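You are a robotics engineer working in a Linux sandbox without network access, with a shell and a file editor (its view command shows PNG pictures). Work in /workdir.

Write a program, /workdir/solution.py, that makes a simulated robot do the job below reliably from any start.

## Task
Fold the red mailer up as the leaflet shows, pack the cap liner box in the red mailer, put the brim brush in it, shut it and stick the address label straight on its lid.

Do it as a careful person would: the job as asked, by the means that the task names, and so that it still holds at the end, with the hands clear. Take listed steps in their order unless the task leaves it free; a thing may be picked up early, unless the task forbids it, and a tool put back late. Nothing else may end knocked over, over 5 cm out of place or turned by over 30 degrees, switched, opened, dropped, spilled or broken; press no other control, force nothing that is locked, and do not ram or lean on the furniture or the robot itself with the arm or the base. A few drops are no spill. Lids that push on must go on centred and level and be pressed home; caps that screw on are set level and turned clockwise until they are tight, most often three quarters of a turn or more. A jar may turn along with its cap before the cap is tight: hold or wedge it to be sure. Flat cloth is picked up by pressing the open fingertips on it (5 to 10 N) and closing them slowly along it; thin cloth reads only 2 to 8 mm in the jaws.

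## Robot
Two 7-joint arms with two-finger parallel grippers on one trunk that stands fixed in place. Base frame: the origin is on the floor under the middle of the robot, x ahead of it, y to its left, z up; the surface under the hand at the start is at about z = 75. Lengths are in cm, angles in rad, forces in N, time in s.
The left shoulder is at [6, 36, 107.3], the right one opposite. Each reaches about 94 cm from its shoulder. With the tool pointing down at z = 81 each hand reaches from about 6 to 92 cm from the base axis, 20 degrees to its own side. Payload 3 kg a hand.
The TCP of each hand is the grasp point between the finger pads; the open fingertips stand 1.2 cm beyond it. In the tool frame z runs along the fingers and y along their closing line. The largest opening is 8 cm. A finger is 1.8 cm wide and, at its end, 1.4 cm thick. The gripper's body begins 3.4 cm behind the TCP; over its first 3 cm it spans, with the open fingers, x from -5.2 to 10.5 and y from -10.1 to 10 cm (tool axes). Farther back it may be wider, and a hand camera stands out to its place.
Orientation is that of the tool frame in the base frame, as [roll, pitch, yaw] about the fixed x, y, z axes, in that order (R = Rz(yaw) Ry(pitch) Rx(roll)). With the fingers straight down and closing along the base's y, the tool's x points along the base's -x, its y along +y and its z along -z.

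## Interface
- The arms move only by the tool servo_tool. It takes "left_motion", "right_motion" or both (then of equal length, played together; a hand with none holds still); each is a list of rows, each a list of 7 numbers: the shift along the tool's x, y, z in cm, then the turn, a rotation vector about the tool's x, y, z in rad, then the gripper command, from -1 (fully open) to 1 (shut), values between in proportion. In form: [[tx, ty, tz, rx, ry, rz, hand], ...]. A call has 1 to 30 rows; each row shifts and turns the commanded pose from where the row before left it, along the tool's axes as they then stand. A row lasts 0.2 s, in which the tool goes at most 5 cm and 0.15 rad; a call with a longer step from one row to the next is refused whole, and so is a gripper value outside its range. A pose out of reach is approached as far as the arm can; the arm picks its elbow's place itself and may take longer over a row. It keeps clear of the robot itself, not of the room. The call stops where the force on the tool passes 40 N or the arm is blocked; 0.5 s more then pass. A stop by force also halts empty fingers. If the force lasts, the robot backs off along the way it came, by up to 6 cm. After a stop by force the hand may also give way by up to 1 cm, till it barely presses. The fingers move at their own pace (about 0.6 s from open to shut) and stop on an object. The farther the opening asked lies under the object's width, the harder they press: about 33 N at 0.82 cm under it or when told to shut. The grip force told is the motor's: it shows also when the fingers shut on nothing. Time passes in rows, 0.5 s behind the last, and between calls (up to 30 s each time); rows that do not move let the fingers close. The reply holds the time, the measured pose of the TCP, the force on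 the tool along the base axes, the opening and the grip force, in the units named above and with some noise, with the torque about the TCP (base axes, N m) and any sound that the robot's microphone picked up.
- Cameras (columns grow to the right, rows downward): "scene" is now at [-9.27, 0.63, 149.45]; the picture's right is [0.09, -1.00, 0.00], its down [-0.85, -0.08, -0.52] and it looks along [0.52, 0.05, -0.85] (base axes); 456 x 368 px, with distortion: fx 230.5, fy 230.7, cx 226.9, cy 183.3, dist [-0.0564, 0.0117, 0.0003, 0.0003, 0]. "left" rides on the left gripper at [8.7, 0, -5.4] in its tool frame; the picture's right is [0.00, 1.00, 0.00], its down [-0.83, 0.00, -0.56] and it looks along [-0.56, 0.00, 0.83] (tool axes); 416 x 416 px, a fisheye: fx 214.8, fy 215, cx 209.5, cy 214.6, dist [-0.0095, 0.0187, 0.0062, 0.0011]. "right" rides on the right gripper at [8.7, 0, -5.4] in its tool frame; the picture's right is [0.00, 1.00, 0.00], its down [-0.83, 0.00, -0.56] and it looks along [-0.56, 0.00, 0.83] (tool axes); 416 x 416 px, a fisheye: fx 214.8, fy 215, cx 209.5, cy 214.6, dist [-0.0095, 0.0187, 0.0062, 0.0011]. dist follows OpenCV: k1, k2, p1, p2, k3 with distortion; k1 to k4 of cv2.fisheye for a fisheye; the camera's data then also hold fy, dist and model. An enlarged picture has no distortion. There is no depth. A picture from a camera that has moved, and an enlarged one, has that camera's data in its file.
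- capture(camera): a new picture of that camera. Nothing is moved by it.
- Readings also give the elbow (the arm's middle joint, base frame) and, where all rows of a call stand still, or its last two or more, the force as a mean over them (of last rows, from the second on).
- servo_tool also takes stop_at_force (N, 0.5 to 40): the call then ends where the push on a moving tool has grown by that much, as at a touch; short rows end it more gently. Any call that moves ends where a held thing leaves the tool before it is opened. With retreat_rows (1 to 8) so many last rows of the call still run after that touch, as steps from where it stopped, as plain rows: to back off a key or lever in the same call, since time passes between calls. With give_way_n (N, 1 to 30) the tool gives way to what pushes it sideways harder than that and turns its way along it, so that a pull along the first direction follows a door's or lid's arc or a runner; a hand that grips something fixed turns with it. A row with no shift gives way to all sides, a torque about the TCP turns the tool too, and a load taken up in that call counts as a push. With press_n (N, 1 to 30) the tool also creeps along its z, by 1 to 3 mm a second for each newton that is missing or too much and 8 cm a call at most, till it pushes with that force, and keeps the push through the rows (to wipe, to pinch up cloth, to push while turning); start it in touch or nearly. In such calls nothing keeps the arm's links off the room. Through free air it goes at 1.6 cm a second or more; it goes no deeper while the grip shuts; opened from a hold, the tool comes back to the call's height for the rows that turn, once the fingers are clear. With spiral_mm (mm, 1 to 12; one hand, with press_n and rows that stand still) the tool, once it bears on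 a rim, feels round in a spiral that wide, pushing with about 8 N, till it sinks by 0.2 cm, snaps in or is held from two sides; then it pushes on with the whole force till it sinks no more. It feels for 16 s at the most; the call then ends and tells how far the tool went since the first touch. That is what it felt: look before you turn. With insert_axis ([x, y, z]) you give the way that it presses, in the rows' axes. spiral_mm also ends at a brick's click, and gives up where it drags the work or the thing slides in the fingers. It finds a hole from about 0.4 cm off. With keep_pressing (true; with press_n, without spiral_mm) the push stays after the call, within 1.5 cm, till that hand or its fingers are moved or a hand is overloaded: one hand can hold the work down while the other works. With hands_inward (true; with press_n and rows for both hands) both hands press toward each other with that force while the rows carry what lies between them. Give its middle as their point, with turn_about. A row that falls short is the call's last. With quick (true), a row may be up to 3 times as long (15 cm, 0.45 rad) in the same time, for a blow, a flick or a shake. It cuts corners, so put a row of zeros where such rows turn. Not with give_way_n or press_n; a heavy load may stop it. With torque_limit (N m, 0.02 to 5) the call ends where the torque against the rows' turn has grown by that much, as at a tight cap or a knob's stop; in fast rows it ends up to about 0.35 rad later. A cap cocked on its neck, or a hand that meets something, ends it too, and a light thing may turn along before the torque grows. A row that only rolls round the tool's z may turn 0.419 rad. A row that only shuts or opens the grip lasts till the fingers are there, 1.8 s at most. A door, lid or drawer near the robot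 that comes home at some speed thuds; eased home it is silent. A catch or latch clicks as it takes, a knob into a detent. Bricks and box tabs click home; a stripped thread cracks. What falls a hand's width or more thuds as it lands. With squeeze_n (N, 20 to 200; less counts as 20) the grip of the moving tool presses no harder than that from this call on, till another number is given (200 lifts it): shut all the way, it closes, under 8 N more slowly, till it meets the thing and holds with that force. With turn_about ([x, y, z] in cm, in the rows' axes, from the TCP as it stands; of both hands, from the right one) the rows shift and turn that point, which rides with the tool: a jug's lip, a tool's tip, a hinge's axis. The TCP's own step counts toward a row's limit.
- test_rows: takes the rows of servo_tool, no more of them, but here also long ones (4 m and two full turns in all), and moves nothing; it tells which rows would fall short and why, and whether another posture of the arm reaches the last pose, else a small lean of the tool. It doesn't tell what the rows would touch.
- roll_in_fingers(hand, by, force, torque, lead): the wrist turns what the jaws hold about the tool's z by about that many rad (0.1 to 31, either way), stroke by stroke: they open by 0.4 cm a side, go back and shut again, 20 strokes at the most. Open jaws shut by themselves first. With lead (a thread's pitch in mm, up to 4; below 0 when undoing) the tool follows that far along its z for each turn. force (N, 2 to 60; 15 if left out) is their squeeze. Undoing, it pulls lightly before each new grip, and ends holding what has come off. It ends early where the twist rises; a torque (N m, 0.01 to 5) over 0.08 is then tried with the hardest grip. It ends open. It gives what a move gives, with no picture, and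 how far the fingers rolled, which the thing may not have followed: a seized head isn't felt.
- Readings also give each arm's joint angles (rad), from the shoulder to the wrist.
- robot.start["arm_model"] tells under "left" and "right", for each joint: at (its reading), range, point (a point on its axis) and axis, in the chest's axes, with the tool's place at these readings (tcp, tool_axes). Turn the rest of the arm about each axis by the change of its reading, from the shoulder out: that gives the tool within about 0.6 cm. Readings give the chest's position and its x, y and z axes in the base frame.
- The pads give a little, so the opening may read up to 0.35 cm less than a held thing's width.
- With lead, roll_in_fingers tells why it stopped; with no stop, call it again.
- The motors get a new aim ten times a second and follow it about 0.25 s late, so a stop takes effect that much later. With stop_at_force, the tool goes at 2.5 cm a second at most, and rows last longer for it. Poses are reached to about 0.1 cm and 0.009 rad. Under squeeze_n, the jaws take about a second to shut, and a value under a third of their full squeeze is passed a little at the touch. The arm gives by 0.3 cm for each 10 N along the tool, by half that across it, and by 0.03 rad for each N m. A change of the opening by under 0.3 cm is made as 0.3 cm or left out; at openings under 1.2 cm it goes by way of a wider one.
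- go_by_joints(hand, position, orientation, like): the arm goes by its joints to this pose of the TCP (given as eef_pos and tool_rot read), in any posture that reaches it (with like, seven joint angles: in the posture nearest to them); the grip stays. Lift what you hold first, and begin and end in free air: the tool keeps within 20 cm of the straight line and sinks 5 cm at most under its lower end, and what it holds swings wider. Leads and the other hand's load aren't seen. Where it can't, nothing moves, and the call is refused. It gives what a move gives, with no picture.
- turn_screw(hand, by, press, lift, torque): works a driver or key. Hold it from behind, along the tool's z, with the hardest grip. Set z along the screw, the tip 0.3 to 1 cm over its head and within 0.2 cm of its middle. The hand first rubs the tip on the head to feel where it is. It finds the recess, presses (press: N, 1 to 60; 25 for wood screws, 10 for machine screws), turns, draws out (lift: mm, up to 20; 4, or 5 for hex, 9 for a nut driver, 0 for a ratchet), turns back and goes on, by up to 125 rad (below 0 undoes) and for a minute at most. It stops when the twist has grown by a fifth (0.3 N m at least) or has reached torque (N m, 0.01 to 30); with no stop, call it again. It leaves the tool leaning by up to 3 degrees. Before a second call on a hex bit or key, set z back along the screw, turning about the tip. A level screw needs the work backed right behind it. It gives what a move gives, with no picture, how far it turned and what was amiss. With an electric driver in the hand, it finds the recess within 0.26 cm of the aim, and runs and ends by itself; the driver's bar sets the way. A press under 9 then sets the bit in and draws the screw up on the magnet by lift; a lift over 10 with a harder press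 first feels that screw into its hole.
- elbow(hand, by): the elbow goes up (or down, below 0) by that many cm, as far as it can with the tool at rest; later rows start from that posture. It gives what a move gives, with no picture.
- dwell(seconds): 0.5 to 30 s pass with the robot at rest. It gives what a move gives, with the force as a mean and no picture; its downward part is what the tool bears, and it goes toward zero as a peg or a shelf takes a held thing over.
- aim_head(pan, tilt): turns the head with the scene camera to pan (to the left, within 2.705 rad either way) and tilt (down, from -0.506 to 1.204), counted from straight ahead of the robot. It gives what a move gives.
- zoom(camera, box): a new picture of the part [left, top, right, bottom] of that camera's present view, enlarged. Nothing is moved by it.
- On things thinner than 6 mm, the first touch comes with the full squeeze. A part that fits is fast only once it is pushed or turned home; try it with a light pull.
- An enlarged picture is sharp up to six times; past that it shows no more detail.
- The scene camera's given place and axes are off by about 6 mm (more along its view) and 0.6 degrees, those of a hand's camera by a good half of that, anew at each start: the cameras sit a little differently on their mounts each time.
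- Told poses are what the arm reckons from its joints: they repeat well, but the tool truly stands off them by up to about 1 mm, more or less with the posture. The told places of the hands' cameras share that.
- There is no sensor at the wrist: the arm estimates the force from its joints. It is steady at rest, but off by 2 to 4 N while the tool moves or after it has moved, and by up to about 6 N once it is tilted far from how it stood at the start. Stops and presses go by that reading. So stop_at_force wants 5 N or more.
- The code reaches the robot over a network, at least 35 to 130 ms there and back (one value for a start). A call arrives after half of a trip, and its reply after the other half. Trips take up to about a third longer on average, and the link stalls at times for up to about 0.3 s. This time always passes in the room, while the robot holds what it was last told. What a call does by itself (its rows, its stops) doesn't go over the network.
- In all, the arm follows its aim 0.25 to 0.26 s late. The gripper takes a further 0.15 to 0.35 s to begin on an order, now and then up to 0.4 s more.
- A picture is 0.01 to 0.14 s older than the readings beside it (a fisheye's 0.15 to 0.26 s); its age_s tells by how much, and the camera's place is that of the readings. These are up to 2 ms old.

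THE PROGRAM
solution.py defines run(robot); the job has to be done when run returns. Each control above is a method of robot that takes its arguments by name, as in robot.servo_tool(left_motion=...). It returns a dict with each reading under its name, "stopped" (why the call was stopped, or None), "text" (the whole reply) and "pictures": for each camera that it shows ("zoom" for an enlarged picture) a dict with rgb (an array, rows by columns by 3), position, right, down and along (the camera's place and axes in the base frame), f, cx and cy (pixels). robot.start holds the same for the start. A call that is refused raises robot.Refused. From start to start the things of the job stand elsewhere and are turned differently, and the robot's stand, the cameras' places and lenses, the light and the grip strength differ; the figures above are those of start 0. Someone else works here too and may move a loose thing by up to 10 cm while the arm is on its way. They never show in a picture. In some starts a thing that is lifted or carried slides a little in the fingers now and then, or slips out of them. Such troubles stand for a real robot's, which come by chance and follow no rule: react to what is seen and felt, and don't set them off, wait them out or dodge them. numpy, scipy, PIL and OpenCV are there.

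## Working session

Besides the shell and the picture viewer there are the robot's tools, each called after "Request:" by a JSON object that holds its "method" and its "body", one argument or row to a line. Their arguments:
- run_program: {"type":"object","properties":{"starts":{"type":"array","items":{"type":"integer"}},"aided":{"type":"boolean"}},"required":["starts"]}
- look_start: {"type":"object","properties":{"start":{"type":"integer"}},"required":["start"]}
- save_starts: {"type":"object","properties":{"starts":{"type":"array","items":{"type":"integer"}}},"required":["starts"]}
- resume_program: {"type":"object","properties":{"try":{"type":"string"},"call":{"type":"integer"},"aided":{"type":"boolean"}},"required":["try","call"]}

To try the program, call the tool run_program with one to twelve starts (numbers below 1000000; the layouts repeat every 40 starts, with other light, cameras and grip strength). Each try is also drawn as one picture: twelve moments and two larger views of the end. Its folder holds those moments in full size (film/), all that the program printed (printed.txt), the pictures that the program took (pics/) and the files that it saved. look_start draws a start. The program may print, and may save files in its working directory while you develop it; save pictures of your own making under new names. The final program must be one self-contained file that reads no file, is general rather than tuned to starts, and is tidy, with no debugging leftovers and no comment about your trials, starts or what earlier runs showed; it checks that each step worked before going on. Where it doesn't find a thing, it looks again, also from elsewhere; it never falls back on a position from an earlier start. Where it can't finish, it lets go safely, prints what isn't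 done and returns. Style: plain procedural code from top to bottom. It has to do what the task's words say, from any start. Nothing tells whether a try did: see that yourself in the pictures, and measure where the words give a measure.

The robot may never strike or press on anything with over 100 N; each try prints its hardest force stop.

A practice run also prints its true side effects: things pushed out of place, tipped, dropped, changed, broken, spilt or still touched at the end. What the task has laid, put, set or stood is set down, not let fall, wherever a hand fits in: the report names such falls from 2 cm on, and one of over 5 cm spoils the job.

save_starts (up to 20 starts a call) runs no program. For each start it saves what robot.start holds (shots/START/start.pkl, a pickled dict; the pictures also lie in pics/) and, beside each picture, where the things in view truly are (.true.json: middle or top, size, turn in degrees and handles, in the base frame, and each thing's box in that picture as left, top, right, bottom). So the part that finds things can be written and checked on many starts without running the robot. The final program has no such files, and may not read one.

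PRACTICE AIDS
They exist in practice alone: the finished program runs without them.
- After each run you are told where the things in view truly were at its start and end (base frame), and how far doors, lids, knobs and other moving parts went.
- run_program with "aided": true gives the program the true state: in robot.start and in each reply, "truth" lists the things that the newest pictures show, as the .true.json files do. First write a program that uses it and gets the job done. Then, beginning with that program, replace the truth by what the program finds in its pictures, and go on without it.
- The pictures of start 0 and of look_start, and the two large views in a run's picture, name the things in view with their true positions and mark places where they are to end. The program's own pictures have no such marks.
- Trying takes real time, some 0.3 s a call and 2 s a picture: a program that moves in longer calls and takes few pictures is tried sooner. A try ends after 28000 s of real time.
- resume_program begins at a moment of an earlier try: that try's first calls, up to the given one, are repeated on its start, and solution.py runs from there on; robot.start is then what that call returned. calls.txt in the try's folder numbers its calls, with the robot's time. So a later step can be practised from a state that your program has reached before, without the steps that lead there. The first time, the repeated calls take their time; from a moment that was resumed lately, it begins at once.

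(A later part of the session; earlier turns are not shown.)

```bash
cd /workdir/src; cat c_fold.py
```

```text
# ---------------------------------------------------------------- the flat blank

OUTLINE = [(s * x, y, 0) for s in (-1, 1) for x, y in ((10.1, -11), (21.45, -4.35), (21.45, 4.35), (12.5, 18.1), (6.8, 26.1))]


def spot(name):
    """Where the mailer stands for a stage: near the table's edge and clear of the board."""
    edge, board = S["edge"], S["board"]
    x = max(edge + 6.5, 50)
    far_right = np.interp(np.hypot(edge - 6, board + 36), [44, 58], [0, 1])
    far_left = np.interp(np.hypot(edge + 12, board - 9), [63, 69], [0, 1])
    feeder_beside = np.linalg.norm(apply(S["feeder"], [0, 4, 0])[:2] - [x, board - 4]) < 13
    return level(*{
        "flat": (edge + 7.5, board + 24, -90),
        "swing": (max(edge + 7.5 - 5.5 * far_right, 44), board + 24, -90 - 32 * far_right),
        "crease": (max(edge + 6.5, 48.5), board + 30, -70),
        "right": (x, board + 32 + 2.5 * feeder_beside, -90),
        "left": (max(x, 52), board + 19, -90),
        "erect": (x, board + 31, -108) if feeder_beside else (x, board + 27 + 3 * far_left, -90 + 10 * far_left),
    }[name])


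def in_corner(hand, frame, midway, corner):
    """Shut fingers standing on the table in a corner of the blank's outline, camera outward."""
    outward = midway[:3, :3].T @ [0, -SIGN[hand], 0]
    k = int(abs(outward[1]) > abs(outward[0]))
    camera = np.eye(3)[k] * np.sign(outward[k])
    half = np.array([1.3, 1.75] if k == 0 else [1.75, 1.3])
    return tool([*(corner + np.sign(corner) * half), 0.1], DOWN, np.cross(DOWN, camera), frame)


def awkwardness(ways):
    """Grows as the hands get out of easy reach, near each other or off the clear part of the table."""
    places = {hand: np.array([T[:2, 3] for T in ways[hand]]) for hand in HANDS}
    reach = np.array([np.linalg.norm(places[hand] - SHOULDER[hand], axis=1) for hand in HANDS])
    apart = min(np.linalg.norm(places[hand] + share * (SHOULDER[hand] - places[hand]) - places[OTHER[hand]], axis=1).min()
                for hand in HANDS for share in (0, 0.15, 0.3, 0.45))
    body = np.vstack([apply(T, [[11.5, 0, 0], [0, 10.5, 0], [0, -10.5, 0]]) for hand in HANDS for T in ways[hand]])
    depth, side = body[:, 0] - S["edge"], body[:, 1] - S["board"]
    astray = max(np.minimum(depth - 16, side - 47).max(), depth.max() - 45, 0)
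    return (0.2 * astray + 0.5 * max(reach.max() - 76, 0) ** 2 + 0.2 * max(37 - reach.min(), 0) + 0.15 * max(22 - apart, 0)
            + 0.001 * (reach.max() - apart))


def plan_slide(goal):
    """The best ways for two hands that cage the blank and take it toward goal.

    The fingers go a little farther than the blank should, for the play in their cage.
    """
    start, plans = S["mailer"], []
    pairs = (((-12.55, 5.07), (12.55, -5.07)), ((12.55, 5.07), (-12.55, -5.07)),
             ((-7.2, 19.9), (12.55, -5.07)), ((7.2, 19.9), (-12.55, -5.07)))
    turn = yaw_of(np.linalg.inv(start) @ goal)
    for share in (1, 0.7, 0.5, 0.35, 0.2):
        end = level(*goal[:2, 3], yaw_of(start) + share * turn + np.clip(turn, -2.5, 2.5))
        if share < 1:
            toward_board = end[1, 3] - apply(end, OUTLINE)[:, 1].min()
            end[1, 3] = S["board"] + max(toward_board + 3, 16)
        shift = end[:3, 3] - start[:3, 3]
        end[:3, 3] += 0.8 * shift / max(np.linalg.norm(shift), 1)
        frames = [between(start, end, u) for u in np.linspace(0, 1, 7)]
        for corners in pairs + tuple(pair[::-1] for pair in pairs):
            ways = {hand: [in_corner(hand, F, frames[3], np.array(corner)) for F in frames]
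                    for hand, corner in zip(HANDS, corners)}
            score = share - awkwardness(ways) - 0.03 * (max(y for _, y in corners) > 10)
            plans.append((score, ways, end))
    return max(plans, key=lambda plan: plan[0])[1:]


def slide_to_edge():
    """Slides the blank till its front wall stands out over the table's edge."""
    goal = spot("flat")
    for _ in range(8):
        overhang = S["edge"] - apply(S["mailer"], [5.5, -11, 0])[0]
        log(f"at {overhang:.1f} {S['mailer'][1, 3] - goal[1, 3]:.1f} {yaw_of(S['mailer']):.0f}", [])  #dev
        if 2.4 < overhang < 4.5 and abs(S["mailer"][1, 3] - goal[1, 3]) < 1.8 and gap(S["mailer"], goal)[1] < 0.12:
            return
        ways, end = plan_slide(goal)
        move({hand: [(raised(aim(hand), 1), 0), raised(ways[hand][0], 14)] for hand in HANDS})
        before = S["mailer"]
        look()
        if gap(before, S["mailer"])[0] < 0.5:
            move({hand: [raised(ways[hand][0], z) for z in (6, 1.5, 0.7, 0.35, 0.15, 0)] for hand in HANDS})
            move(ways, step=1.2, turn=0.08)
            S["mailer"] = end
            move({hand: [raised(aim(hand), z) for z in (1, 16)] for hand in HANDS})
            look()
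    raise Setback("the blank does not slide into place")


def bear_down(hand, T, force):
    """Lowers the hand, which is just above T, till it presses there with that force."""
    free, depth = S["force"][hand][2], force / 45
    for _ in range(5):
        go(hand, raised(T, -depth), step=0.3)
        load = S["force"][hand][2] - free
        if load > force - 3:
            log("hold", [hand])  #dev
            return
        depth += min((force - load) / 30, 0.4)
    raise Setback("there is nothing under the fingers to hold down")


def hold_down(hand, x, y, lean, opening, force):
    """Presses the fingertips on a flat panel, the wrist leaning outward."""
    s = SIGN[hand]
    T = tool([x, y, 0.3 + 0.75 * sind(lean)], [-s * sind(lean), 0, -cosd(lean)], [0, -s, 0])
    travel(hand, raised(T, 1), opening)
    bear_down(hand, T, force)


def on_front(hand, angle, radius, tilt=None, off=0.0):
    """Fingertips astride the front wall, radius from its hinge, camera outward."""
    s = SIGN[hand]
    tilt = 90 - angle if tilt is None else tilt
    across = np.array([0, cosd(tilt), sind(tilt)])
    tips = np.array([5.5 * s, -4.9 - radius * cosd(angle), 0.15 + radius * sind(angle)])
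    return tool(tips + off * across, [0, sind(tilt), -cosd(tilt)], -s * across)


def check_card_held(hand):
    check(0.12 < S["width"][hand] < 0.6, "the card is not in the fingers")


def lift_front():
    """Turns the overhanging front wall up with the lower finger and pinches it."""
    def under(angle):
        opening = np.interp(angle, [0, 30, 60], [5.6, 3.6, 1.6])
        return drawn_back(on_front("right", angle, 6.1, 30, opening / 2 - 0.15), -2), opening

    hold_down("left", -6, 4.3, 17, 8, 22)
    start = max(S["fold"]["front"] - 12, 0)
    travel("right", shifted(under(start)[0], [0, -2.5, 0]), 5.6, 0)
    look_before_touching()
    go("right", under(start - 3), step=2)
    go("right", *map(under, np.arange(start, 46, 5)), *[(on_front("right", 64, r, 38, 0.85), 2) for r in (4.2, 3.6)], step=1)
    S["fold"]["front"] = 58
    log("lifted")  #dev
    go("right", (on_front("right", 62, 3.6), 1.2))
    log("astride")  #dev
    jaws("right", 0, 2)
    log("pinch")  #dev
    check_card_held("right")
    S["fold"]["front"] = 62
    lift_off("left", 3)


def carry(hand, goal):
    """Moves the mailer by the wall that the hand holds."""
    T = goal @ np.linalg.inv(S["mailer"]) @ aim(hand)
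    if max(np.divide(gap(S["mailer"], goal), (1.0, 0.05))) > 1:
        go(hand, raised(aim(hand), 0.8), raised(T, 0.8), T, step=1.5, turn=0.08)
        S["mailer"] = goal
    log("carried", [hand])  #dev
    check_card_held(hand)


def swing_base():
    """Creases the back hinge by swinging the base over the lid, which is held down."""
    def swung(angle):
        hinge = S["mailer"] @ pose([0, 4.9, 0.15])
        turn = hinge @ pose([0, 0, 0], spin([1, 0, 0], -angle)) @ np.linalg.inv(hinge)
        return turn @ on_front("right", max(62 - angle, 20), 3.6)

    go("left", raised(aim("left"), 5))
    carry("right", spot("swing"))
    hold_down("left", -10, 16.2, 20, 1.5, 18)
    go("right", *map(swung, [*np.linspace(0, 104, 13), 104, *np.linspace(104, 57, 6)]), step=1.5)
    log("swung")  #dev
    lift_off("left", 3)
    go("left", shifted(aim("left"), [-5, 0, 16]), parked("left", 8, 25))
    go("right", *map(swung, np.linspace(57, 0, 7)), step=1.5)
    go("right", *[on_front("right", a, 3.6) for a in (62, 75, 90, 100, 108, 100, 90, 75, 62)], step=1.5)
    S["fold"].update(front=52, back=39)
    carry("right", spot("crease"))
    let_go("right")
    park("right", "left")


def post(y, z, side, lean=0.0, x=1.5):
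    """Open fingers side by side along x, their leading edge at (y, z), the camera trailing."""
    along = np.array([0, -side * sind(lean), -cosd(lean)])
    camera = np.array([0, side * cosd(lean), -sind(lean)])
    return tool(np.array([x, y, z]) + 0.85 * camera, along, np.cross(along, camera))


def post_on_wall(angle, radius, side, lean=0.0):
    """The post against the outside of the front (side -1) or back (side 1) wall."""
    give = np.interp(angle, [100, 140], [0, 0.15])
    return post(side * (4.9 + radius * cosd(angle) + 0.15 * sind(angle)),
                0.15 + radius * sind(angle) - 0.15 * cosd(angle) - give, side, lean)


def crease_front(top):
    way = [post(-11, 3.6, -1), post(-8, 4.4, -1), post(-6, 5.5, -1)]
    way += [post_on_wall(a, np.interp(a, [90, 130], [5.5, 5]), -1) for a in np.linspace(90, top, 10)]
    go("left", (shifted(way[0], [-6, 2, 12]), 7), raised(way[0], 6), way[0])
    go("left", *way, step=1)
    log("F")  #dev
    wait(6)
    go("left", *way[:2:-1], post(-8, 5.5, -1), post(-8, 14, -1, 0, -6), step=1.5)
    go("left", parked("left", 0))
    S["fold"]["front"] = 85


def crease_back(top):
    """Pushes the lid over to the front from behind, then presses the back wall itself."""
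    def arc(angle, radius=18.5):
        lean = np.interp(angle, [20, 60], [12, 20])
        return post(4.9 + radius * cosd(angle), radius * sind(angle), 1, lean, -0.5)

    angle = S["fold"]["back"]
    start = post(7.6 + 21.2 * cosd(angle), 21.2 * sind(angle) - 3.8, 1, 12, -0.5)
    low = [post_on_wall(a, 5.2, 1, np.interp(a, [130, 152], [20, 0])) for a in np.linspace(130, top, 7)]
    go("left", (shifted(start, [-10, -2, 17]), 7), shifted(start, [0, 0, 8]), start)
    go("left", *map(arc, np.linspace(angle - 8, 118, 10)), step=3)
    go("left", arc(124, 12), arc(131, 8), low[0], step=1.5)
    go("left", *low, step=0.3)
    log("B")  #dev
    wait(3)
    log("B")  #dev
    go("left", *low[::-1], post_on_wall(116, 5.2, 1, 16), arc(108, 12), arc(100), arc(85), step=2)
    go("left", post(14, 18, 1, 20, -0.5), post(15, 25, 1, 5, -4), parked("left", 5, 25), parked("left"), step=3)
    S["fold"]["back"] = 86


def grab_front(hand, goal=90, radius=4.1, lean=20):
    """Pinches the front wall near one end and sets it to the angle goal."""
    def at(angle, distance=radius):
        return leaned(on_front(hand, angle, distance), lean)

    go(hand, (raised(at(S["fold"]["front"], 8), 5), 3.5), at(S["fold"]["front"], 8))
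    look_before_touching()
    angle = S["fold"]["front"]
    go(hand, at(angle), step=2)
    jaws(hand, 0, 3)
    check_card_held(hand)
    go(hand, at((angle + goal) / 2), at(goal), raised(at(goal), -0.2), step=1)
    S["fold"]["front"] = goal
    log("grab", [hand])  #dev
    look()


def bring(goal, distance, turn):
    """Carries the mailer to goal by its front wall, unless it is within distance and turn of it."""
    if moved_from(goal, S["mailer"], distance, turn):
        hand = "right" if np.linalg.norm(apply(S["mailer"], [5.5, -4.9, 0])[:2] - SHOULDER["right"]) < 78 else "left"
        grab_front(hand)
        carry(hand, goal)
        let_go(hand)
        park(*HANDS)
        look()


def break_hinges():
    if S["fold"]["front"] < 45:
        slide_to_edge()
        lift_front()
    else:
        grab_front("right", 62, 3.6, 0)
    swing_base()
    look()


def crease_walls():
    bring(spot("crease"), 3, 9)
    hold_down("right", 17.5, 0, 20, 7, 24)
    look_before_touching()
    if S["fold"]["back"] < 80:
        crease_back(161)
        look()
    if S["fold"]["front"] < 80:
        crease_front(150)
    lift_off("right", 3)
    park("right")
    look()


# ---------------------------------------------------------------- ears and side walls

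def one_finger(hand, tip, lean, bearing):
    """One finger's end at tip, the wrist leaning outward, or to the front by bearing."""
    s = SIGN[hand]
    out = np.array([s * cosd(bearing), -sind(bearing), 0])
    across = np.array([s * sind(bearing), cosd(bearing), 0])
    return tool(tip + 4.7 * across, -out * sind(lean) - [0, 0, cosd(lean)], [out[1], -out[0], 0])


def fold_ears(hand, top=146):
    """Folds both ears of one side well past square, so that they spring back to it."""
    s = SIGN[hand]

    def behind(angle, end, radius, height):
        tip = [s * (8 + radius * cosd(angle) + 1.13 * sind(angle)), end * (1.13 * cosd(angle) - radius * sind(angle)), height]
        wall = S["fold"]["back" if end > 0 else "front"]
        return spin([1, 0, 0], end * (wall - 90)) @ tip + [0, 4.9 * end, 0.15]

    def at_back_ear(angle):
        radius, height, lean, bearing = (np.interp(angle, [-12, 5, 20, 35, 50, 70, 100, 130], values) for values in (
            [3.8, 3.8, 3.8, 3.7, 3.5, 3.3, 3.3, 3.3], [4, 4, 4, 4, 3.9, 3.7, 3.4, 3.2],
            [40, 39, 36, 33, 29, 25, 22, 20], [33, 50, 62, 75, 85, 90, 90, 90]))
        return one_finger(hand, behind(angle, 1, radius, height), lean, bearing)

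    angles = np.linspace(-30, top, 14)
    way = [one_finger(hand, behind(a, -1, 3.3, 3.2), 5, 90) for a in angles]
    travel(hand, shifted(way[0], [2 * s, 0, 0]), 8, 0)
    go(hand, *way, step=1.5)
    wait(4)
    go(hand, *way[-2:-6:-1], shifted(way[-6], [3 * s, 0, 1]), step=1.5)
    way = [at_back_ear(a) for a in angles]
    go(hand, shifted(way[0], [2.6 * s, -5, 1.5]), shifted(way[0], [2.6 * s, 0, 0.5]), step=3)
    go(hand, *way, step=1.5)
    wait(4)
    go(hand, *way[-2:-6:-1], shifted(way[-6], [4 * s, -1, 1]), step=1.5)
    S["fold"].update({hand + " front ear": 85, hand + " back ear": 85})
    log("ears", [hand])  #dev


def astride(hand, x, z, opening, lean=0.0, pad=1):
    """Closing across a side wall, camera to the front.

    (x, z) is the end of the inner finger's pad, the outer one's (pad -1) or their middle (pad 0).
    """
    s = SIGN[hand]
    out = np.array([s * cosd(lean), 0, -sind(lean)])
    tips = np.array([s * x, -1.2, z]) + pad * out * opening / 2
    return tool(tips, [-s * sind(lean), 0, -cosd(lean)], -s * out), opening


def raise_side(hand, top):
    """Gets a finger under the side wall while the other hand lifts the mailer, and bends it up."""
    def under(angle):
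        lean, inset = np.interp(angle, [45, 88], [40, 8]), np.interp(angle, [45, 70], [1.5, 2.2])
        return astride(hand, 8.32 + 12.75 * cosd(angle) - inset * sind(lean), 0.15 + 12.75 * sind(angle) - inset * cosd(lean),
                       np.interp(angle, [45, 88], [8, 4]), lean, -1)

    holder = OTHER[hand]
    held = aim(holder)
    travel(hand, astride(hand, 23, 4, 8, 40, -1)[0], 8)
    move({hand: [astride(hand, 23, 1.25, 8, 40, -1)], holder: [raised(held, 5.5)]}, step=1.2)
    go(hand, astride(hand, 19.9, 1.25, 8, 40, -1), step=1.5)
    go(holder, held, step=1)
    go(hand, *map(under, np.linspace(12, top, 9)), step=2)
    log("raised", [hand])  #dev
    low = 0.55 * top - 16
    go(hand, *map(under, np.linspace(top, low + 6, 5)), shifted(under(low)[0], [3 * SIGN[hand], 0, 0]), step=2.5)
    S["fold"][hand + " outer"] = 0.55 * top - 5


def nudge_back(hand):
    """Tips the lid forward, so that the back wall springs back to upright."""
    s = SIGN[hand]

    def at(y, z, opening):
        return tool([4.5 * s, y, z], DOWN, [0, -s, 0]), opening

    go(hand, (shifted(raised(aim(hand), TABLE + 25 - aim(hand)[2, 3]), [0, 3, 0]), 8), at(10.5, 24, 8), at(10.5, 17.5, 8))
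    go(hand, at(5, 18, 4), at(1.3 - 0.2 * S["fold"]["lid"], 18, 4), step=1.5)
    go(hand, at(6.5, 18, 8), at(6.5, 24, 8), parked(hand), step=3)


def roll_side(hand):
    """Pushes the side wall upright and rolls its inner half over the ears, between the jaws."""
    S["clicks"] = 0
    angle = S["fold"][hand + " outer"]
    x, z = 8.32 + 13.1 * cosd(angle), np.clip(12.7 * sind(angle) - 2.0, 1.6, 4.6)
    travel(hand, *astride(hand, max(x, 19.7) + 1.5, z, 4, 15), 0)
    go(hand, astride(hand, 19.7, z, 4, 15), astride(hand, 19, 5.3, 5, 15), astride(hand, 17.5, 7, 8, 15),
       astride(hand, 15, 8.3, 8, 10), astride(hand, 12, 9, 8, 5), astride(hand, 9, 9.3, 8), astride(hand, 7, 9, 8), step=1.5)
    go(hand, astride(hand, 5.5, 8.2, 8), astride(hand, 4.8, 6.5, 8), step=1)
    go(hand, astride(hand, 4.6, 5, 7), astride(hand, 5, 3.6, 5), astride(hand, 5.8, 3.2, 2.7), step=0.7)
    S["fold"].update({hand + " " + part: 90 for part in ("outer", "top", "inner")})
    log("cage", [hand])  #dev


def latch_side(hand):
    """Squeezes the rolled wall to its thickness and presses it down till its tabs click.

    The fingers rise as they squeeze, so that the tabs do not jam on the base.
    """
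    def at(z, opening):
        return astride(hand, 7.9, z, opening, pad=0)

    go(hand, at(2.3, 2.6), at(2.3, 2.1), step=0.4)
    for _ in range(5):
        go(hand, at(2.8, 1.4), *[at(3.1, 0.75)] * 4, step=0.12)
        if S["width"][hand] < 1.2:
            go(hand, at(1.7, 0.75), step=0.15)
            jaws(hand, 1.2, 3)
            go(hand, at(2.1, 1.2), *[at(1.35, 1.2)] * 2, step=0.15)
        log("press", [hand])  #dev
        if S["clicks"]:
            break
        go(hand, *[at(2.3, 1.6)] * 2, step=0.3)
    go(hand, at(2.2, 1.3), at(2.6, 3.5), at(9, 3.5), step=1.5)
    check(S["clicks"], f"the {hand} wall has not clicked")
    S["fold"].update({"front": 90, "back": 90, hand + " front ear": 90, hand + " back ear": 90})


def lid_frame(lid):
    """x along the lid's hinge, y along the lid, z toward its inside."""
    back = S["fold"]["back"]
    return S["mailer"] @ pose([0, 4.9 + 6.1 * cosd(back), 0.15 + 6.1 * sind(back)], spin([1, 0, 0], back + lid))


def on_tuck(hand, lid, tuck):
    s = SIGN[hand]
    out = np.array([0, cosd(tuck), sind(tuck)])
    T = tool([3.6 * s, 9.46, 0] + 3.3 * out, -out, s * np.cross([1, 0, 0], out), lid_frame(lid))
    return leaned(T, 24)


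def pinch_tuck(hand):
    def at(distance):
        return drawn_back(on_tuck(hand, S["fold"]["lid"], S["fold"]["tuck"]), distance)

    go(hand, (raised(aim(hand), max(TABLE + 26 - aim(hand)[2, 3], 0)), 6), at(6))
    look_before_touching()
    go(hand, at(0), step=2)
    jaws(hand, 0, 4)
    log("tuck", [hand])  #dev
    check_card_held(hand)


def prepare_side(hand, name, top):
    """Takes the mailer to its spot with the other hand, folds a side's ears and loosens its wall."""
    ears = {hand + " front ear": (62, 110), hand + " back ear": (62, 110)}
    grab_front(OTHER[hand])
    carry(OTHER[hand], spot(name))
    park(hand)
    look()
    for _ in range(2):
        if not folded(ears) and S["fold"][hand + " outer"] < 40:
            fold_ears(hand)
            park(hand)
            look()
    check(folded(ears), f"the {hand} ears do not stay in")
    if S["fold"][hand + " outer"] < 14:
        raise_side(hand, top)


def prepare_right():
    if S["mailer"][0, 3] < 52:
        bring(spot("right"), 1.5, 5)
    prepare_side("right", "right", 58)
    park("right")
    let_go("left")
    park("left")
    look()


def erect_left():
    prepare_side("left", "left", 70)
    nudge_back("left")
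    look()
    roll_side("left")
    latch_side("left")
    park("left")
    carry("right", spot("erect"))
    let_go("right")
    park(*HANDS)
    look()


def erect_right():
    bring(spot("erect"), 3, 9)
    pinch_tuck("left")
    look()
    if S["fold"]["right outer"] < 82:
        roll_side("right")
        latch_side("right")
        park("right")
        look()
    crease_wing("right")
    park("right")
    let_go("left", 5)
    park("left")
    look()


# ---------------------------------------------------------------- the lid

def crease_wing(hand, top=158):
    s = SIGN[hand]
    frame = lid_frame(S["fold"]["lid"])

    def behind(angle):
        lean, dip = np.interp(angle, [30, 100], [45, 35]), np.interp(angle, [-10, 40, 150], [0, 15, 28])
        along = spin([1, 0, 0], dip) @ [-s * sind(lean), -cosd(lean), 0]
        axes = tool([0, 0, 0], along, [-1, 0, 0], np.eye(4))[:3, :3]
        normal = np.array([s * sind(angle), 0, -cosd(angle)])
        clear = 0.15 + 0.85 * abs(normal @ axes[:, 0]) + 1.3 * abs(normal @ axes[:, 1])
        return tool([s * (7.2 + 4 * cosd(angle)), 5.6, 4 * sind(angle)] + clear * normal, along, [-1, 0, 0], frame)

    way = [behind(a) for a in np.linspace(-25, top, 13)]
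    travel(hand, shifted(way[0], [3 * s, 0, 3]), 0, 2)
    go(hand, *way, step=1.2)
    log("wing")  #dev
    wait(4)
    go(hand, *way[:5:-1], shifted(way[6], [4 * s, 0, 3]), step=1.5)
    S["fold"][hand + " wing"] = 90


def hold_side(force=20):
    """Lays the right fingers on the right wall's top and bears down on it."""
    def at(out, up):
        return tool([7.9 + out, 0, 7.28 + up], [-sind(80), 0, -cosd(80)], [0, 1, 0])

    go("right", (raised(aim("right"), max(TABLE + 18 - aim("right")[2, 3], 0)), 7), tool([21, -5, 18], DOWN, [-1, 0, 0]), at(6, 5))
    look_before_touching()
    go("right", at(0, 1.5))
    bear_down("right", at(0, 0.2), force)


def leave_side():
    A = aim("right")
    go("right", raised(A, 0.5), raised(A, 1.5), shifted(A, [6, 0, 7]), tool([21, -5, 18], DOWN, [-1, 0, 0]), parked("right"))


def fold_left_wing():
    bring(spot("erect"), 4, 15)
    pinch_tuck("right")
    look()
    crease_wing("left")
    let_go("right", 5)
    park(*HANDS)
    look()


def bend_lid_back():
    """Creases the tuck and bends the lid back out of the way."""
    bring(spot("erect"), 4, 15)
    hold_side()
    pinch_tuck("left")
    go("left", *[on_tuck("left", -a, a) for a in (*np.linspace(0, 110, 12), *np.linspace(100, 62, 5))], step=1.5)
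    S["fold"].update(lid=-59, tuck=55)
    let_go("left", 5)
    go("left", parked("left", 10, 24), parked("left"))
    leave_side()
    look()


def shut_lid():
    """Brings the lid over with the tuck bent in between the open jaws, and presses it home."""
    def point(lid, y, z):
        return apply(np.linalg.inv(S["mailer"]) @ lid_frame(lid), [0.5, y, z])

    def tuck_face(lid, tuck, radius):
        return point(lid, 9.46 + radius * cosd(tuck) + 0.15 * sind(tuck), radius * sind(tuck) - 0.15 * cosd(tuck))

    def straddle(front_pad, tilt, opening, off=0.0):
        across = np.array([0, cosd(tilt), sind(tilt)])
        return tool(front_pad + (off + opening / 2) * across, [0, sind(tilt), -cosd(tilt)], across), opening

    def pushing(lid, tuck, radius=4.6, opening=3.0):
        return straddle(tuck_face(lid, tuck, radius), -15, opening, 1.35 if lid + tuck < 75 else 0)

    def squeezing(lid, tuck, on_lid):
        pad = tuck_face(lid, tuck, 3.25)
        span = point(lid, on_lid, -0.15) - pad
        return straddle(pad, np.degrees(np.arctan2(span[2], span[1])), np.linalg.norm(span))

    def pressing(lid, on_lid=4.7, tilt=0, opening=7.5):
        return straddle(point(lid, on_lid, -0.15), tilt, opening, -opening)

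    bring(spot("erect"), 4, 15)
    hold_side()
    lid, tuck = S["fold"]["lid"], S["fold"]["tuck"]
    travel("left", *pushing(lid, tuck - 25), 0)
    go("left", pushing(lid, tuck), pushing(-48, 72), pushing(-35, 82), pushing(-20, 86, 4.6, 3.5),
       pushing(-8, 86, 3.3, 5), pushing(8, 90, 3.3, 5), step=1.2)
    go("left", squeezing(22, 98, 7), squeezing(34, 108, 5.2), squeezing(45, 119, 4.4), step=0.7)
    go("left", squeezing(52, 122, 4), squeezing(58, 120, 3.8), squeezing(65, 113, 3.8), step=0.4)
    log("l65")  #dev
    go("left", pressing(67, 4, 8, 7), pressing(74, 4.7, 3), step=0.7)
    go("left", pressing(80), pressing(85), pressing(90), raised(pressing(92)[0], -0.3), step=0.25)
    log("press")  #dev
    S["fold"].update(lid=91, tuck=89)
    lift_off("left", 6)
    park("left")
    leave_side()
    look()
```

```bash
cd /workdir/src; cat d_pack.py z_dev.py; cat ../dev/rp.py; cat ../ll
```

```text
# ---------------------------------------------------------------- packing

def hand_points(opening):
    """Points on the outside of a gripper and its camera, in the tool's frame."""
    points = [(x, y, z) for x in (-2.2, 0, 2.2) for y in np.linspace(-10.2, 10.2, 11) for z in (-3.5, -6, -9)]
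    points += [(x, y, z) for x in (7.4, 9.4, 11.4) for y in (-2.1, 2.1) for z in (-4.6, -8.2)]
    points += [(-5.2, y, z) for y in (-1.6, 1.6) for z in (-5, -8.5)]
    points += [(x, s * (opening / 2 + y), z) for x in (-0.9, 0.9) for s in (-1, 1) for y, z in ((0, 1.2), (1.4, 1.2), (2.6, -2.4))]
    return np.array(points)


def room(T, opening, blocks):
    """How near a hand that comes in along its fingers to T gets to any (frame, size) block."""
    points = np.vstack([apply(drawn_back(T, d), hand_points(opening)) for d in (0, 1, 2, 3.5, 5)])
    nearest = np.inf
    for frame, size in blocks:
        outside = np.abs(apply(np.linalg.inv(frame), points)) - np.array(size) / 2
        nearest = min(nearest, np.where(outside.max(1) > 0, np.linalg.norm(outside.clip(0), axis=1), outside.max(1)).min())
    return nearest


def plan_pick(name):
    """The hand and the grasp that keep best clear of the other things and within reach."""
    _, width, height = S["size"][name]
    end, slant = (3.8, 21) if name == "liner" else (0, 0)
    blocks = [(raised(S["brush"], -S["size"]["brush"][2] / 2), S["size"]["brush"])] if name == "liner" else []
    blocks += [(S["feeder"] @ pose([0, 4.0, -3.75]), (12, 11.8, 7.5)), (S["feeder"] @ pose([0, -1.5, -0.3]), (10.5, 0.9, 0.6)),
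               (S["feeder"], LABEL[0]), (S["mailer"] @ pose([0, 0, 3.2]), (17, 10.2, 6.4))]
    plans = []
    for hand in HANDS:
        for flip in (0, 180):
            foot = S[name] @ pose([0, 0, -height], spin([0, 0, 1], flip))
            natural = foot[:2, 0] @ unit([-1, -SIGN[hand]])
            for tilt in (0, -5, 5, -10, 10):
                lowest = (width / 2 + 2.35) * abs(sind(tilt)) + 0.9 * sind(slant)
                along = spin([1, 0, 0], tilt) @ [-sind(slant), 0, -cosd(slant)]
                T = tool([end, -0.05 * tilt, max(0.25 + lowest, 0.7)], along, spin([1, 0, 0], tilt) @ [0, -1, 0], foot)
                wrist = drawn_back(T, 20)[:2, 3]
                over = apply(S["mailer"], [SIGN[hand] * end, -2, 0])[:2]
                reach = max(np.linalg.norm(place - SHOULDER[hand]) for place in (wrist, over))
                score = (min(room(T, width + 2, blocks), 1.2) - 0.02 * abs(tilt) - 0.02 * reach
                         - 0.5 * max(reach - 77, 0) - 10 * max(-0.1 - natural, 0))
                plans.append((score, hand, T, end))
    say("plan", name, [(round(p[0], 2), p[1]) for p in sorted(plans, key=lambda plan: -plan[0])[:3]])  #dev
    return max(plans, key=lambda plan: plan[0])[1:]


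def pick(name, hand, T):
    """Takes a thing across its width, after a last look at it."""
    width, before = S["size"][name][1], S[name]
    go(OTHER[hand], (aside(OTHER[hand]), 8))
    travel(hand, drawn_back(T, 12), width + 2, 0)
    wait(0.5)
    views = [hand_view(hand), scene_view(before[:3, 3], 14)]
    check(find(name, views, 2.5, 20) and not moved_from(before, S[name], 1.2, 8), f"the {name} has been moved")
    go(hand, drawn_back(T, 4), step=3)
    go(hand, T, step=1.2, stop_at_force=12, retries=0)
    jaws(hand, 0, 6, squeeze_n=20)
    log("gripped", [hand])  #dev
    check(abs(S["width"][hand] - width) < 0.7, f"the {name} is not in the fingers")
    S["load"] = (hand, [drawn_back(T, 11), T], width + 2)


def place(name, hand, end):
    """Carries what the hand holds over the mailer, wherever that is by then, and sets it down inside."""
    def at(distance):
        s = SIGN[hand]
        return drawn_back(tool([s * end, 0.35, 4.0 if name == "liner" else 2.9], [0, sind(7), -cosd(7)], [0, -s, 0]), distance)

    def check_held():
        check(S["width"][hand] > width - 0.8, f"the {name} has slipped out")

    width = S["size"][name][1]
    go(hand, drawn_back(aim(hand), 3), drawn_back(aim(hand), 11), step=2, retries=0)
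    for _ in range(3):
        check_held()
        check(np.linalg.norm(at(0)[:2, 3] - SHOULDER[hand]) < 80, "the mailer is out of reach")
        travel(hand, at(9), 0, 1, retries=0)
        before = S["mailer"]
        look()
        if not moved_from(before, S["mailer"], 1.0, 5):
            break
    check_held()
    go(hand, at(8), at(0), step=1, retries=0)
    log("down", [hand])  #dev
    jaws(hand, width + 0.6, 4, squeeze_n=200)
    S["load"] = None
    go(hand, at(9), step=1.5)


def pack(name):
    bring(spot("erect"), 4, 15)
    views = seek(name)
    if ground_under(S[name]) != "mailer":
        if name == "liner":
            find("brush", views, 12)
        hand, T, end = plan_pick(name)
        pick(name, hand, T)
        try:
            place(name, hand, end)
        finally:
            S[name] = level(*S["at"][hand][:2, 3], 0)
        seek(name)
    check(ground_under(S[name]) == "mailer", f"the {name} is not in the mailer")
    park(*HANDS)
    look()


# ---------------------------------------------------------------- the label

def nipping(frame, y, z, pitch=32):
    """Fingertips at (0, y, z) of frame, pointing along its y and down, one above the other."""
    return tool([0, y, z], [0, cosd(pitch), -sind(pitch)], [0, -sind(pitch), -cosd(pitch)], frame)


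def facing_robot(T, height):
    """Straight down over the place of T, the camera toward the robot."""
    return tool([*T[:2, 3], TABLE + height], DOWN, [0, 1, 0], np.eye(4))


def take_label(pitch=50):
    """Lifts the end that stands out from the feeder, pinches it and peels the label off."""
    def under(angle, opening):
        end = nipping(S["feeder"], -1.95 - 2.3 * cosd(angle), 2.3 * sind(angle), pitch)
        return end @ pose([0, -opening / 2, 1.36]), opening

    from_above = seek("label")[0]
    before, above = S["feeder"], nipping(S["feeder"], -6, 11, pitch)
    go("right", (raised(aim("right"), max(TABLE + 24 - aim("right")[2, 3], 0)), 4), facing_robot(above, 22), above)
    go("right", nipping(S["feeder"], -4.5, 4, pitch))
    wait(0.5)
    check(find_label([from_above, hand_view("right")], 1.5, 0) and not moved_from(before, S["feeder"], 0.7, 4),
          "the feeder has been moved")
    go("right", nipping(S["feeder"], -4.5, -0.3, pitch), under(-10, 4), step=1)
    go("right", *[under(a, np.interp(a, [0, pitch], [4, 1.2])) for a in np.linspace(0, pitch, 5)], step=0.5)
    go("right", (under(pitch, 0)[0], 0), (under(pitch, 0)[0], 0))
    log("nipped", ["right"])  #dev
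    go("right", *[nipping(S["feeder"], y, z, pitch) for y, z in ((-2.4, 1.4), (-2.2, 2.5), (-1.9, 4), (-1.9, 6))], step=0.6)
    go("right", nipping(S["feeder"], -4, 14, pitch), step=2)
    log("peeled", ["right"])  #dev
    wait(0.5)
    check(not find_label([hand_view("right"), scene_view(before[:3, 3], 14)], 1.5, 0), "the label has stayed on the feeder")
    S["load"] = ("right", [facing_robot(above, 22), above, nipping(before, -2.4, 1.4, pitch)], 1.2)
    if S["feeder"][0, 1] < 0.5:
        go("right", facing_robot(aim("right"), 24))


def label_place():
    return S["mailer"] @ pose([2.7, 0, 6.4])


def stick_label():
    """Rolls the label onto the lid from its far end, pins it, lets go and presses it on."""
    def laid(length):
        free = 7 - length
        slope = 32 + 5 * free / 7
        return nipping(label_place(), 4.25 - length - free * cosd(slope), free * sind(slope))

    def dab(x, y, z):
        out = unit([-1, 1, 0])
        return tool([x, y, z + 0.41 + 0.035 * (y - 3)], -out * sind(28) - [0, 0, cosd(28)], [out[1], -out[0], 0])

    for _ in range(3):
        move({"right": [raised(laid(0), 7)], "left": [parked("left")]}, step=3)
        before = S["mailer"]
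        look()
        if not moved_from(before, S["mailer"], 1.0, 5):
            break
    go("right", raised(laid(0), 1), step=2)
    travel("left", drawn_back(dab(0, 3, 7.4), 8), 8, 2)
    views = look()
    in_hand(views)  #dev
    go("right", *map(laid, (0, 1.5, 3, 4.5)), step=0.4)
    S["load"] = None
    go("left", (drawn_back(dab(2.2, 3, 7.4), 3), 0), dab(2.2, 3, 7.4), step=2)
    go("left", dab(2.2, 3, 6.0), step=0.3)
    log("pin")  #dev
    held = aim("right")
    go("right", (shifted(held, [0, 0.3, 0.5]), 1.2))
    go("right", shifted(held, [0, -3.5, 0.5]), step=0.4)
    go("right", shifted(held, [8, -6, 8]))
    for y in (3.6, 2.2, 0.8, -0.6, -2, -3.2):
        go("left", raised(aim("left"), 1.2), dab(2.7, y, 7.2), dab(2.7, y, 6.4), dab(2.7, y, 6.0), step=1)
    lift_off("left", 6)
    park(*HANDS)


def label_on_lid():
    """Where the label lies relative to its place on the lid, or None."""
    views = look()
    T, score = match(views, LABEL, RED, raised(label_place(), 0.2), 4, 20)
    found("label", score, T)  #dev
    return np.linalg.inv(label_place()) @ T if score > 0.45 else None


def apply_label():
    if label_on_lid() is None:
        take_label()
        stick_label()
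    error = label_on_lid()
    check(error is not None, "the label is not on the lid")
    if abs(yaw_of(error)) > 6 or abs(error[1, 3]) > 1.2:
        raise Unfinished("the label has gone on askew")


# ---------------------------------------------------------------- the job

def free_hand(hand):
    """Lets go, draws the hand out along its fingers and lifts it clear. What it carries goes back first."""
    S["aim"][hand] = S["at"][hand]
    opening = min(S["width"][hand] + 1.5, 8)
    if S["load"] and S["load"][0] == hand:
        (_, way, opening), S["load"] = S["load"], None
        if S["width"][hand] > 1 or opening < 2:
            go(hand, drawn_back(aim(hand), 6), step=2)
            travel(hand, way[0], 0, 1)
            go(hand, *way[1:], step=1.2)
    jaws(hand, opening, 3, squeeze_n=200)
    go(hand, drawn_back(aim(hand), 7), step=1.5)


def clear_hands():
    """Frees both hands and takes the arms back to the postures that they began in."""
    start = S["robot"].start
    for action in (free_hand, lambda hand: go(hand, raised(aim(hand), max(TABLE + 30 - aim(hand)[2, 3], 0)))):
        for hand in sorted(HANDS, key=lambda hand: S["opening"][hand] == 0):
            try:
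                action(hand)
            except Setback as trouble:
                print(f"The {hand} hand is held up: {trouble}.")
    for hand in HANDS:
        T = aside(hand) if hand == "left" else within_reach(hand, tool([55, -30, TABLE + 32], DOWN, [0, 1, 0], np.eye(4)))
        try:
            read(S["robot"].go_by_joints(
                hand=hand, position=[*map(float, T[:2, 3]), TABLE + 33], orientation=list(map(float, start[hand + "_tool_rot"])),
                like=list(map(float, start[hand + "_joint angles"]))))
        except S["robot"].Refused:
            print(f"The {hand} arm keeps its posture.")
        S["aim"][hand] = S["at"][hand]


UPRIGHT = (76, 104)
STEPS = [  # what is to be done, how, and the range of angles in which it leaves hinges
    ("bend the front and back walls up", break_hinges, {"front": (33, 110), "back": (24, 110)}),
    ("stand the front and back walls upright", crease_walls, {"front": UPRIGHT, "back": UPRIGHT}),
    ("fold the right ears in", prepare_right, {"right front ear": (60, 110), "right back ear": (60, 110), "right outer": (12, 100)}),
    ("roll the left wall over its ears", erect_left, {"left outer": (82, 100), "left inner": (60, 120)}),
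    ("roll the right wall over its ears", erect_right, {"right outer": (82, 100), "right inner": (60, 120), "right wing": UPRIGHT}),
    ("fold the lid's wings in", fold_left_wing, {"left wing": UPRIGHT}),
    ("crease the tuck flap", bend_lid_back, {"lid": (-80, -35), "tuck": (35, 80)}),
    ("pack the cap liner box", lambda: pack("liner"), {}),
    ("put the brim brush in", lambda: pack("brush"), {}),
    ("shut the mailer", shut_lid, {"lid": (77, 105)}),
    ("stick the label on", apply_label, {}),
]


def carry_out(what, step, result):
    """Does a step and checks it; after a setback, clears the hands, looks afresh and tries again."""
    for attempt in range(5):
        try:
            if attempt:
                clear_hands()
                find_mailer()
                park(*HANDS)
                look()
            say("==", what, attempt, S["last"]["time"])  #dev
            if not (result and folded(result)):
                step()
            check(folded(result), "the card has not stayed as it was folded")
            return
        except (Setback, S["robot"].Refused) as trouble:
            print(f"Setback in trying to {what}: {trouble}.")
            setback(trouble)  #dev
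    raise Unfinished("too many setbacks")


def run(robot):
    S.update(robot=robot, at={}, force={}, width={}, elbow={}, clicks=0, load=None,
             correction=dict.fromkeys((*HANDS, "scene"), np.eye(4)))
    read(robot.start)
    S.update(aim=dict(S["at"]), opening=dict(S["width"]))
    remaining = list(STEPS)
    try:
        survey()
        while remaining:
            carry_out(*remaining[0])
            remaining.pop(0)
        print("The mailer is folded, packed, shut and labelled.")
    except (Setback, Unfinished, robot.Refused) as trouble:
        clear_hands()
        print(f"Stopped: {trouble}. Not done: {'; '.join(step[0] for step in remaining)}.")
        setback(trouble)  #dev


# ---------------------------------------------------------------- development only
import pickle
SHORT = {"front wall": "front", "back wall": "back", "lid": "lid", "tuck flap": "tuck"}
for _h in HANDS:
    SHORT.update({f"{_h} lid wing": _h + " wing", f"{_h} front ear": _h + " front ear", f"{_h} back ear": _h + " back ear",
                  f"{_h} outer wall": _h + " outer", f"{_h} wall top": _h + " top", f"{_h} inner wall": _h + " inner"})
ABB = {"front": "F", "back": "B", "lid": "lid", "tuck": "tuck"}
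for _h in HANDS:
    ABB.update({f"{_h} {a}": _h[0].upper() + b for a, b in (("wing", "w"), ("front ear", "f"), ("back ear", "b"), ("outer", "o"), ("top", "t"), ("inner", "i"))})
NAMES = {"liner": "cap liner box", "brush": "brim brush", "label": "address label"}
TRUTH = {}


def say(*a):
    with open("log.txt", "a") as f: print(*a, file=f)


def fmt(v, n=1):
    return "[" + ",".join(f"{x:.{n}f}" for x in np.ravel(v)) + "]"


def take_truth(r):
    for t in r.get("truth") or []: TRUTH[t["name"]] = t


def true_folds():
    return {v: TRUTH["red mailer " + k]["now"] for k, v in SHORT.items() if "red mailer " + k in TRUTH}


def true_mailer():
    m = TRUTH["red mailer"]
    return level(*m["centre"][:2], m["yaw"])


def true_thing(k):
    t = TRUTH[NAMES[k]]
    return level(*t["centre"][:2], t["yaw"], np.mean(t["foot_top_z"]) if k == "label" else t["foot_top_z"][1])


def heard(r):
    take_truth(r)
    for line in r["text"].split("\n"):
        if "click" in line or "thud" in line or "crack" in line: say("  >>", S["call"], line[:80])
    for k in r:
        if k.startswith(("left hand", "right hand")): say("  !!", S["call"], k, r[k][:110])
    if r["stopped"]: say("  STOP", S["call"], r["stopped"][:110])
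    with open("track.txt", "a") as f:
        print(r["time"], *[x for h in HANDS for x in r[h + "_joint angles"]], file=f)


def log(tag, hands=HANDS):
    r = S["last"]; take_truth(r); Fi = np.linalg.inv(S["mailer"])
    s = f"[{tag}] #{S.get('call')} "
    for h in hands:
        s += f"{h[0].upper()}{fmt((Fi @ S['at'][h] @ [0, 0, 1.2, 1])[:3])} f{fmt(Fi[:3, :3] @ S['force'][h], 0)} w{S['width'][h]} "
    if "red mailer" in TRUTH:
        D = Fi @ true_mailer(); m = TRUTH["red mailer"]
        s += f"d{fmt(D[:2, 3], 2)}{yaw_of(D):.1f} " + (f"tilt{m['tilt']} " if (m.get("tilt") or 0) > 1 else "")
        now = true_folds(); old = S.setdefault("logged", {})
            if abs(v - old.get(k, 0)) > 1.5: s += f"{ABB[k]}={v:.0f} "; old[k] = v
    say(s)


def true_state():
    f = dict.fromkeys(HINGES, 0); f.update(true_folds()); M = true_mailer()
    return np.r_[M[:2, 3], yaw_of(M), [f[k] for k in HINGES]]


def seen(views, state, share):
    take_truth(S["last"]); old = S.setdefault("logged", {}); s = f"  look #{S.get('call')} q{share:.2f} "
    now = dict(zip(HINGES, state[3:]))
    if "red mailer" in TRUTH:
        d = state - true_state(); d[2] = (d[2] + 180) % 360 - 180; now = true_folds(); err = dict(zip(HINGES, d[3:]))
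        s += f"e{fmt(d[:2], 1)}{d[2]:.0f} "
    else:
        err = dict.fromkeys(HINGES, 0); s += fmt(state[:3], 1) + " "
        bad = abs(err[k]) > (4 if k in ("back", "lid") else 15 if k.endswith(("top", "inner")) else 8)
        if abs(v - old.get(k, 0)) > 4 or bad: s += f"{ABB[k]}={v:.0f}" + (f"({err[k]:+.0f}) " if bad else " "); old[k] = v
    say(s)


def found(name, score, T):
    s = f"  found #{S.get('call')} {name} q{score:.2f} "
    if T is not None:
        D = np.linalg.inv(true_thing(name)) @ T if NAMES[name] in TRUTH else T
        s += f"{fmt(D[:3, 3], 2)}{yaw_of(D):.1f}"
    say(s)


def in_hand(views):
    near = S["at"]["right"] @ pose([0, 0, 3.95], spin([1, 0, 0], 90))
    T, score = match(views[:1], LABEL, RED, near, 2.5, 20); D = np.linalg.inv(near) @ T
    say("in hand", round(score, 2), fmt(D[:2, 3], 2), yaw_of(D))


def setback(trouble):
    import traceback
    say(f"SETBACK #{S.get('call')}", str(trouble)[:90], " < ".join(f"{f.name}:{f.lineno}" for f in traceback.extract_tb(trouble.__traceback__)[::-1][1:5]))
    if "red mailer" in TRUTH: log("state")


class Tape:
    """records the replies; replays those of an earlier try up to the resumed call"""
    def __init__(s, robot, path=None, upto=0):
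        s.robot, s.Refused, s.old, s.n, s.upto = robot, robot.Refused, [], 0, upto
        if path:
            import glob
            with open(glob.glob(f"/workdir/runs/{path}*/tape.pkl")[0], "rb") as f:
                for _ in range(upto + 1): s.old.append(pickle.load(f))
        s.out = open("tape.pkl", "wb")
        s.start = s.pass_on("start", {}, lambda: robot.start)

    def pass_on(s, name, kw, call):
        if s.old:
            was, _, reply = s.old.pop(0)
            assert was == name, (s.n, was, name)
            for p in (reply.get("pictures") or {}).values(): p["rgb"] = cv2.imdecode(p["rgb"], 1)
            if not s.old: say("--- resumed")
        else:
            reply = call()
        take_truth(reply)
        copy = dict(reply); copy["pictures"] = {k: dict(p, rgb=cv2.imencode(".png", p["rgb"])[1]) for k, p in (reply.get("pictures") or {}).items()}
        pickle.dump((name, kw, copy), s.out); s.out.flush(); S["call"] = s.n; s.n += 1
        return reply

    def __getattr__(s, name):
        return lambda **kw: s.pass_on(name, kw, lambda: getattr(s.robot, name)(**kw))


REPLAY = (None, 0)
_run = run


def run(robot):
    _run(Tape(robot, *REPLAY))
    if "red mailer" in TRUTH:
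        for k in NAMES:
            D = np.linalg.inv(true_mailer()) @ true_thing(k); say("END", k, fmt(D[:3, 3], 2), round(yaw_of(D), 1))
        say("END", " ".join(f"{ABB[k]}={v:.0f}" for k, v in true_folds().items()))
"""views from a tape, with the calibration of that run"""
from vt import *
import time
g=load(('a_core.py','b_see.py','b_find.py','c_fold.py','d_pack.py','z_dev.py')); S=g['S']
_t={}
def tape(run):
    if run not in _t:
        T=[]; f=open(glob.glob(f'/workdir/runs/{run}*/tape.pkl')[0],'rb')
        while 1:
            try: T.append(pickle.load(f))
            except EOFError: break
        _t.clear(); _t[run]=T
    return _t[run]
def upto(run,i):
    g['TRUTH'].clear()
    for n,k,r in tape(run)[:i+1]:
        g['take_truth'](r)
        if 'left_eef_pos' in r: last=r
    S.update(at={},force={},width={},elbow={},clicks=0); g['read'](last)
def view(run,i):
    upto(run,i); n,k,r=tape(run)[i]; p=dict(list(r['pictures'].values())[0]); p['rgb']=cv2.imdecode(p['rgb'],1)
    return g['prepare'](k['camera'],p)
def calibrate(run):
    S['correction']={c:np.eye(4) for c in('left','right','scene')}
    idx=[i for i,(n,k,r) in enumerate(tape(run)[:16]) if n=='capture' or n=='zoom' and i<7]
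    V=[view(run,i) for i in idx]; T=g['true_state'](); g['fit_edges'](V,T,T,True)
def ortho(v,F,half,cell):
    a=np.arange(-half,half,cell); Y,X=np.meshgrid(-a,a,indexing='ij')
    px=g['project'](v,g['apply'](F,np.stack([X,Y,0*X],-1))); im=g['sample'](v['rgb'],px); b=g['sample'](v['blind'],px,1)
    im=(255*(im/255.)**.55).astype(np.uint8); im[b>.5]//=3
    return im
#!/bin/bash
# ll N [pattern] : logs of the last N runs without the plain look lines
for d in $(ls -d /workdir/runs/* | tail -$1); do echo "== $(basename $d) $(tail -1 $d/calls.txt | cut -c1-14)"; grep -E "${2:-.}" $d/log.txt | grep -vE '^\[(look|at|surveyed)\] #[0-9]+ d\[-?0\.[01][0-9],-?0\.[01][0-9]\]-?[01]\.0 $'| cut -c1-200; done; date +%T
```

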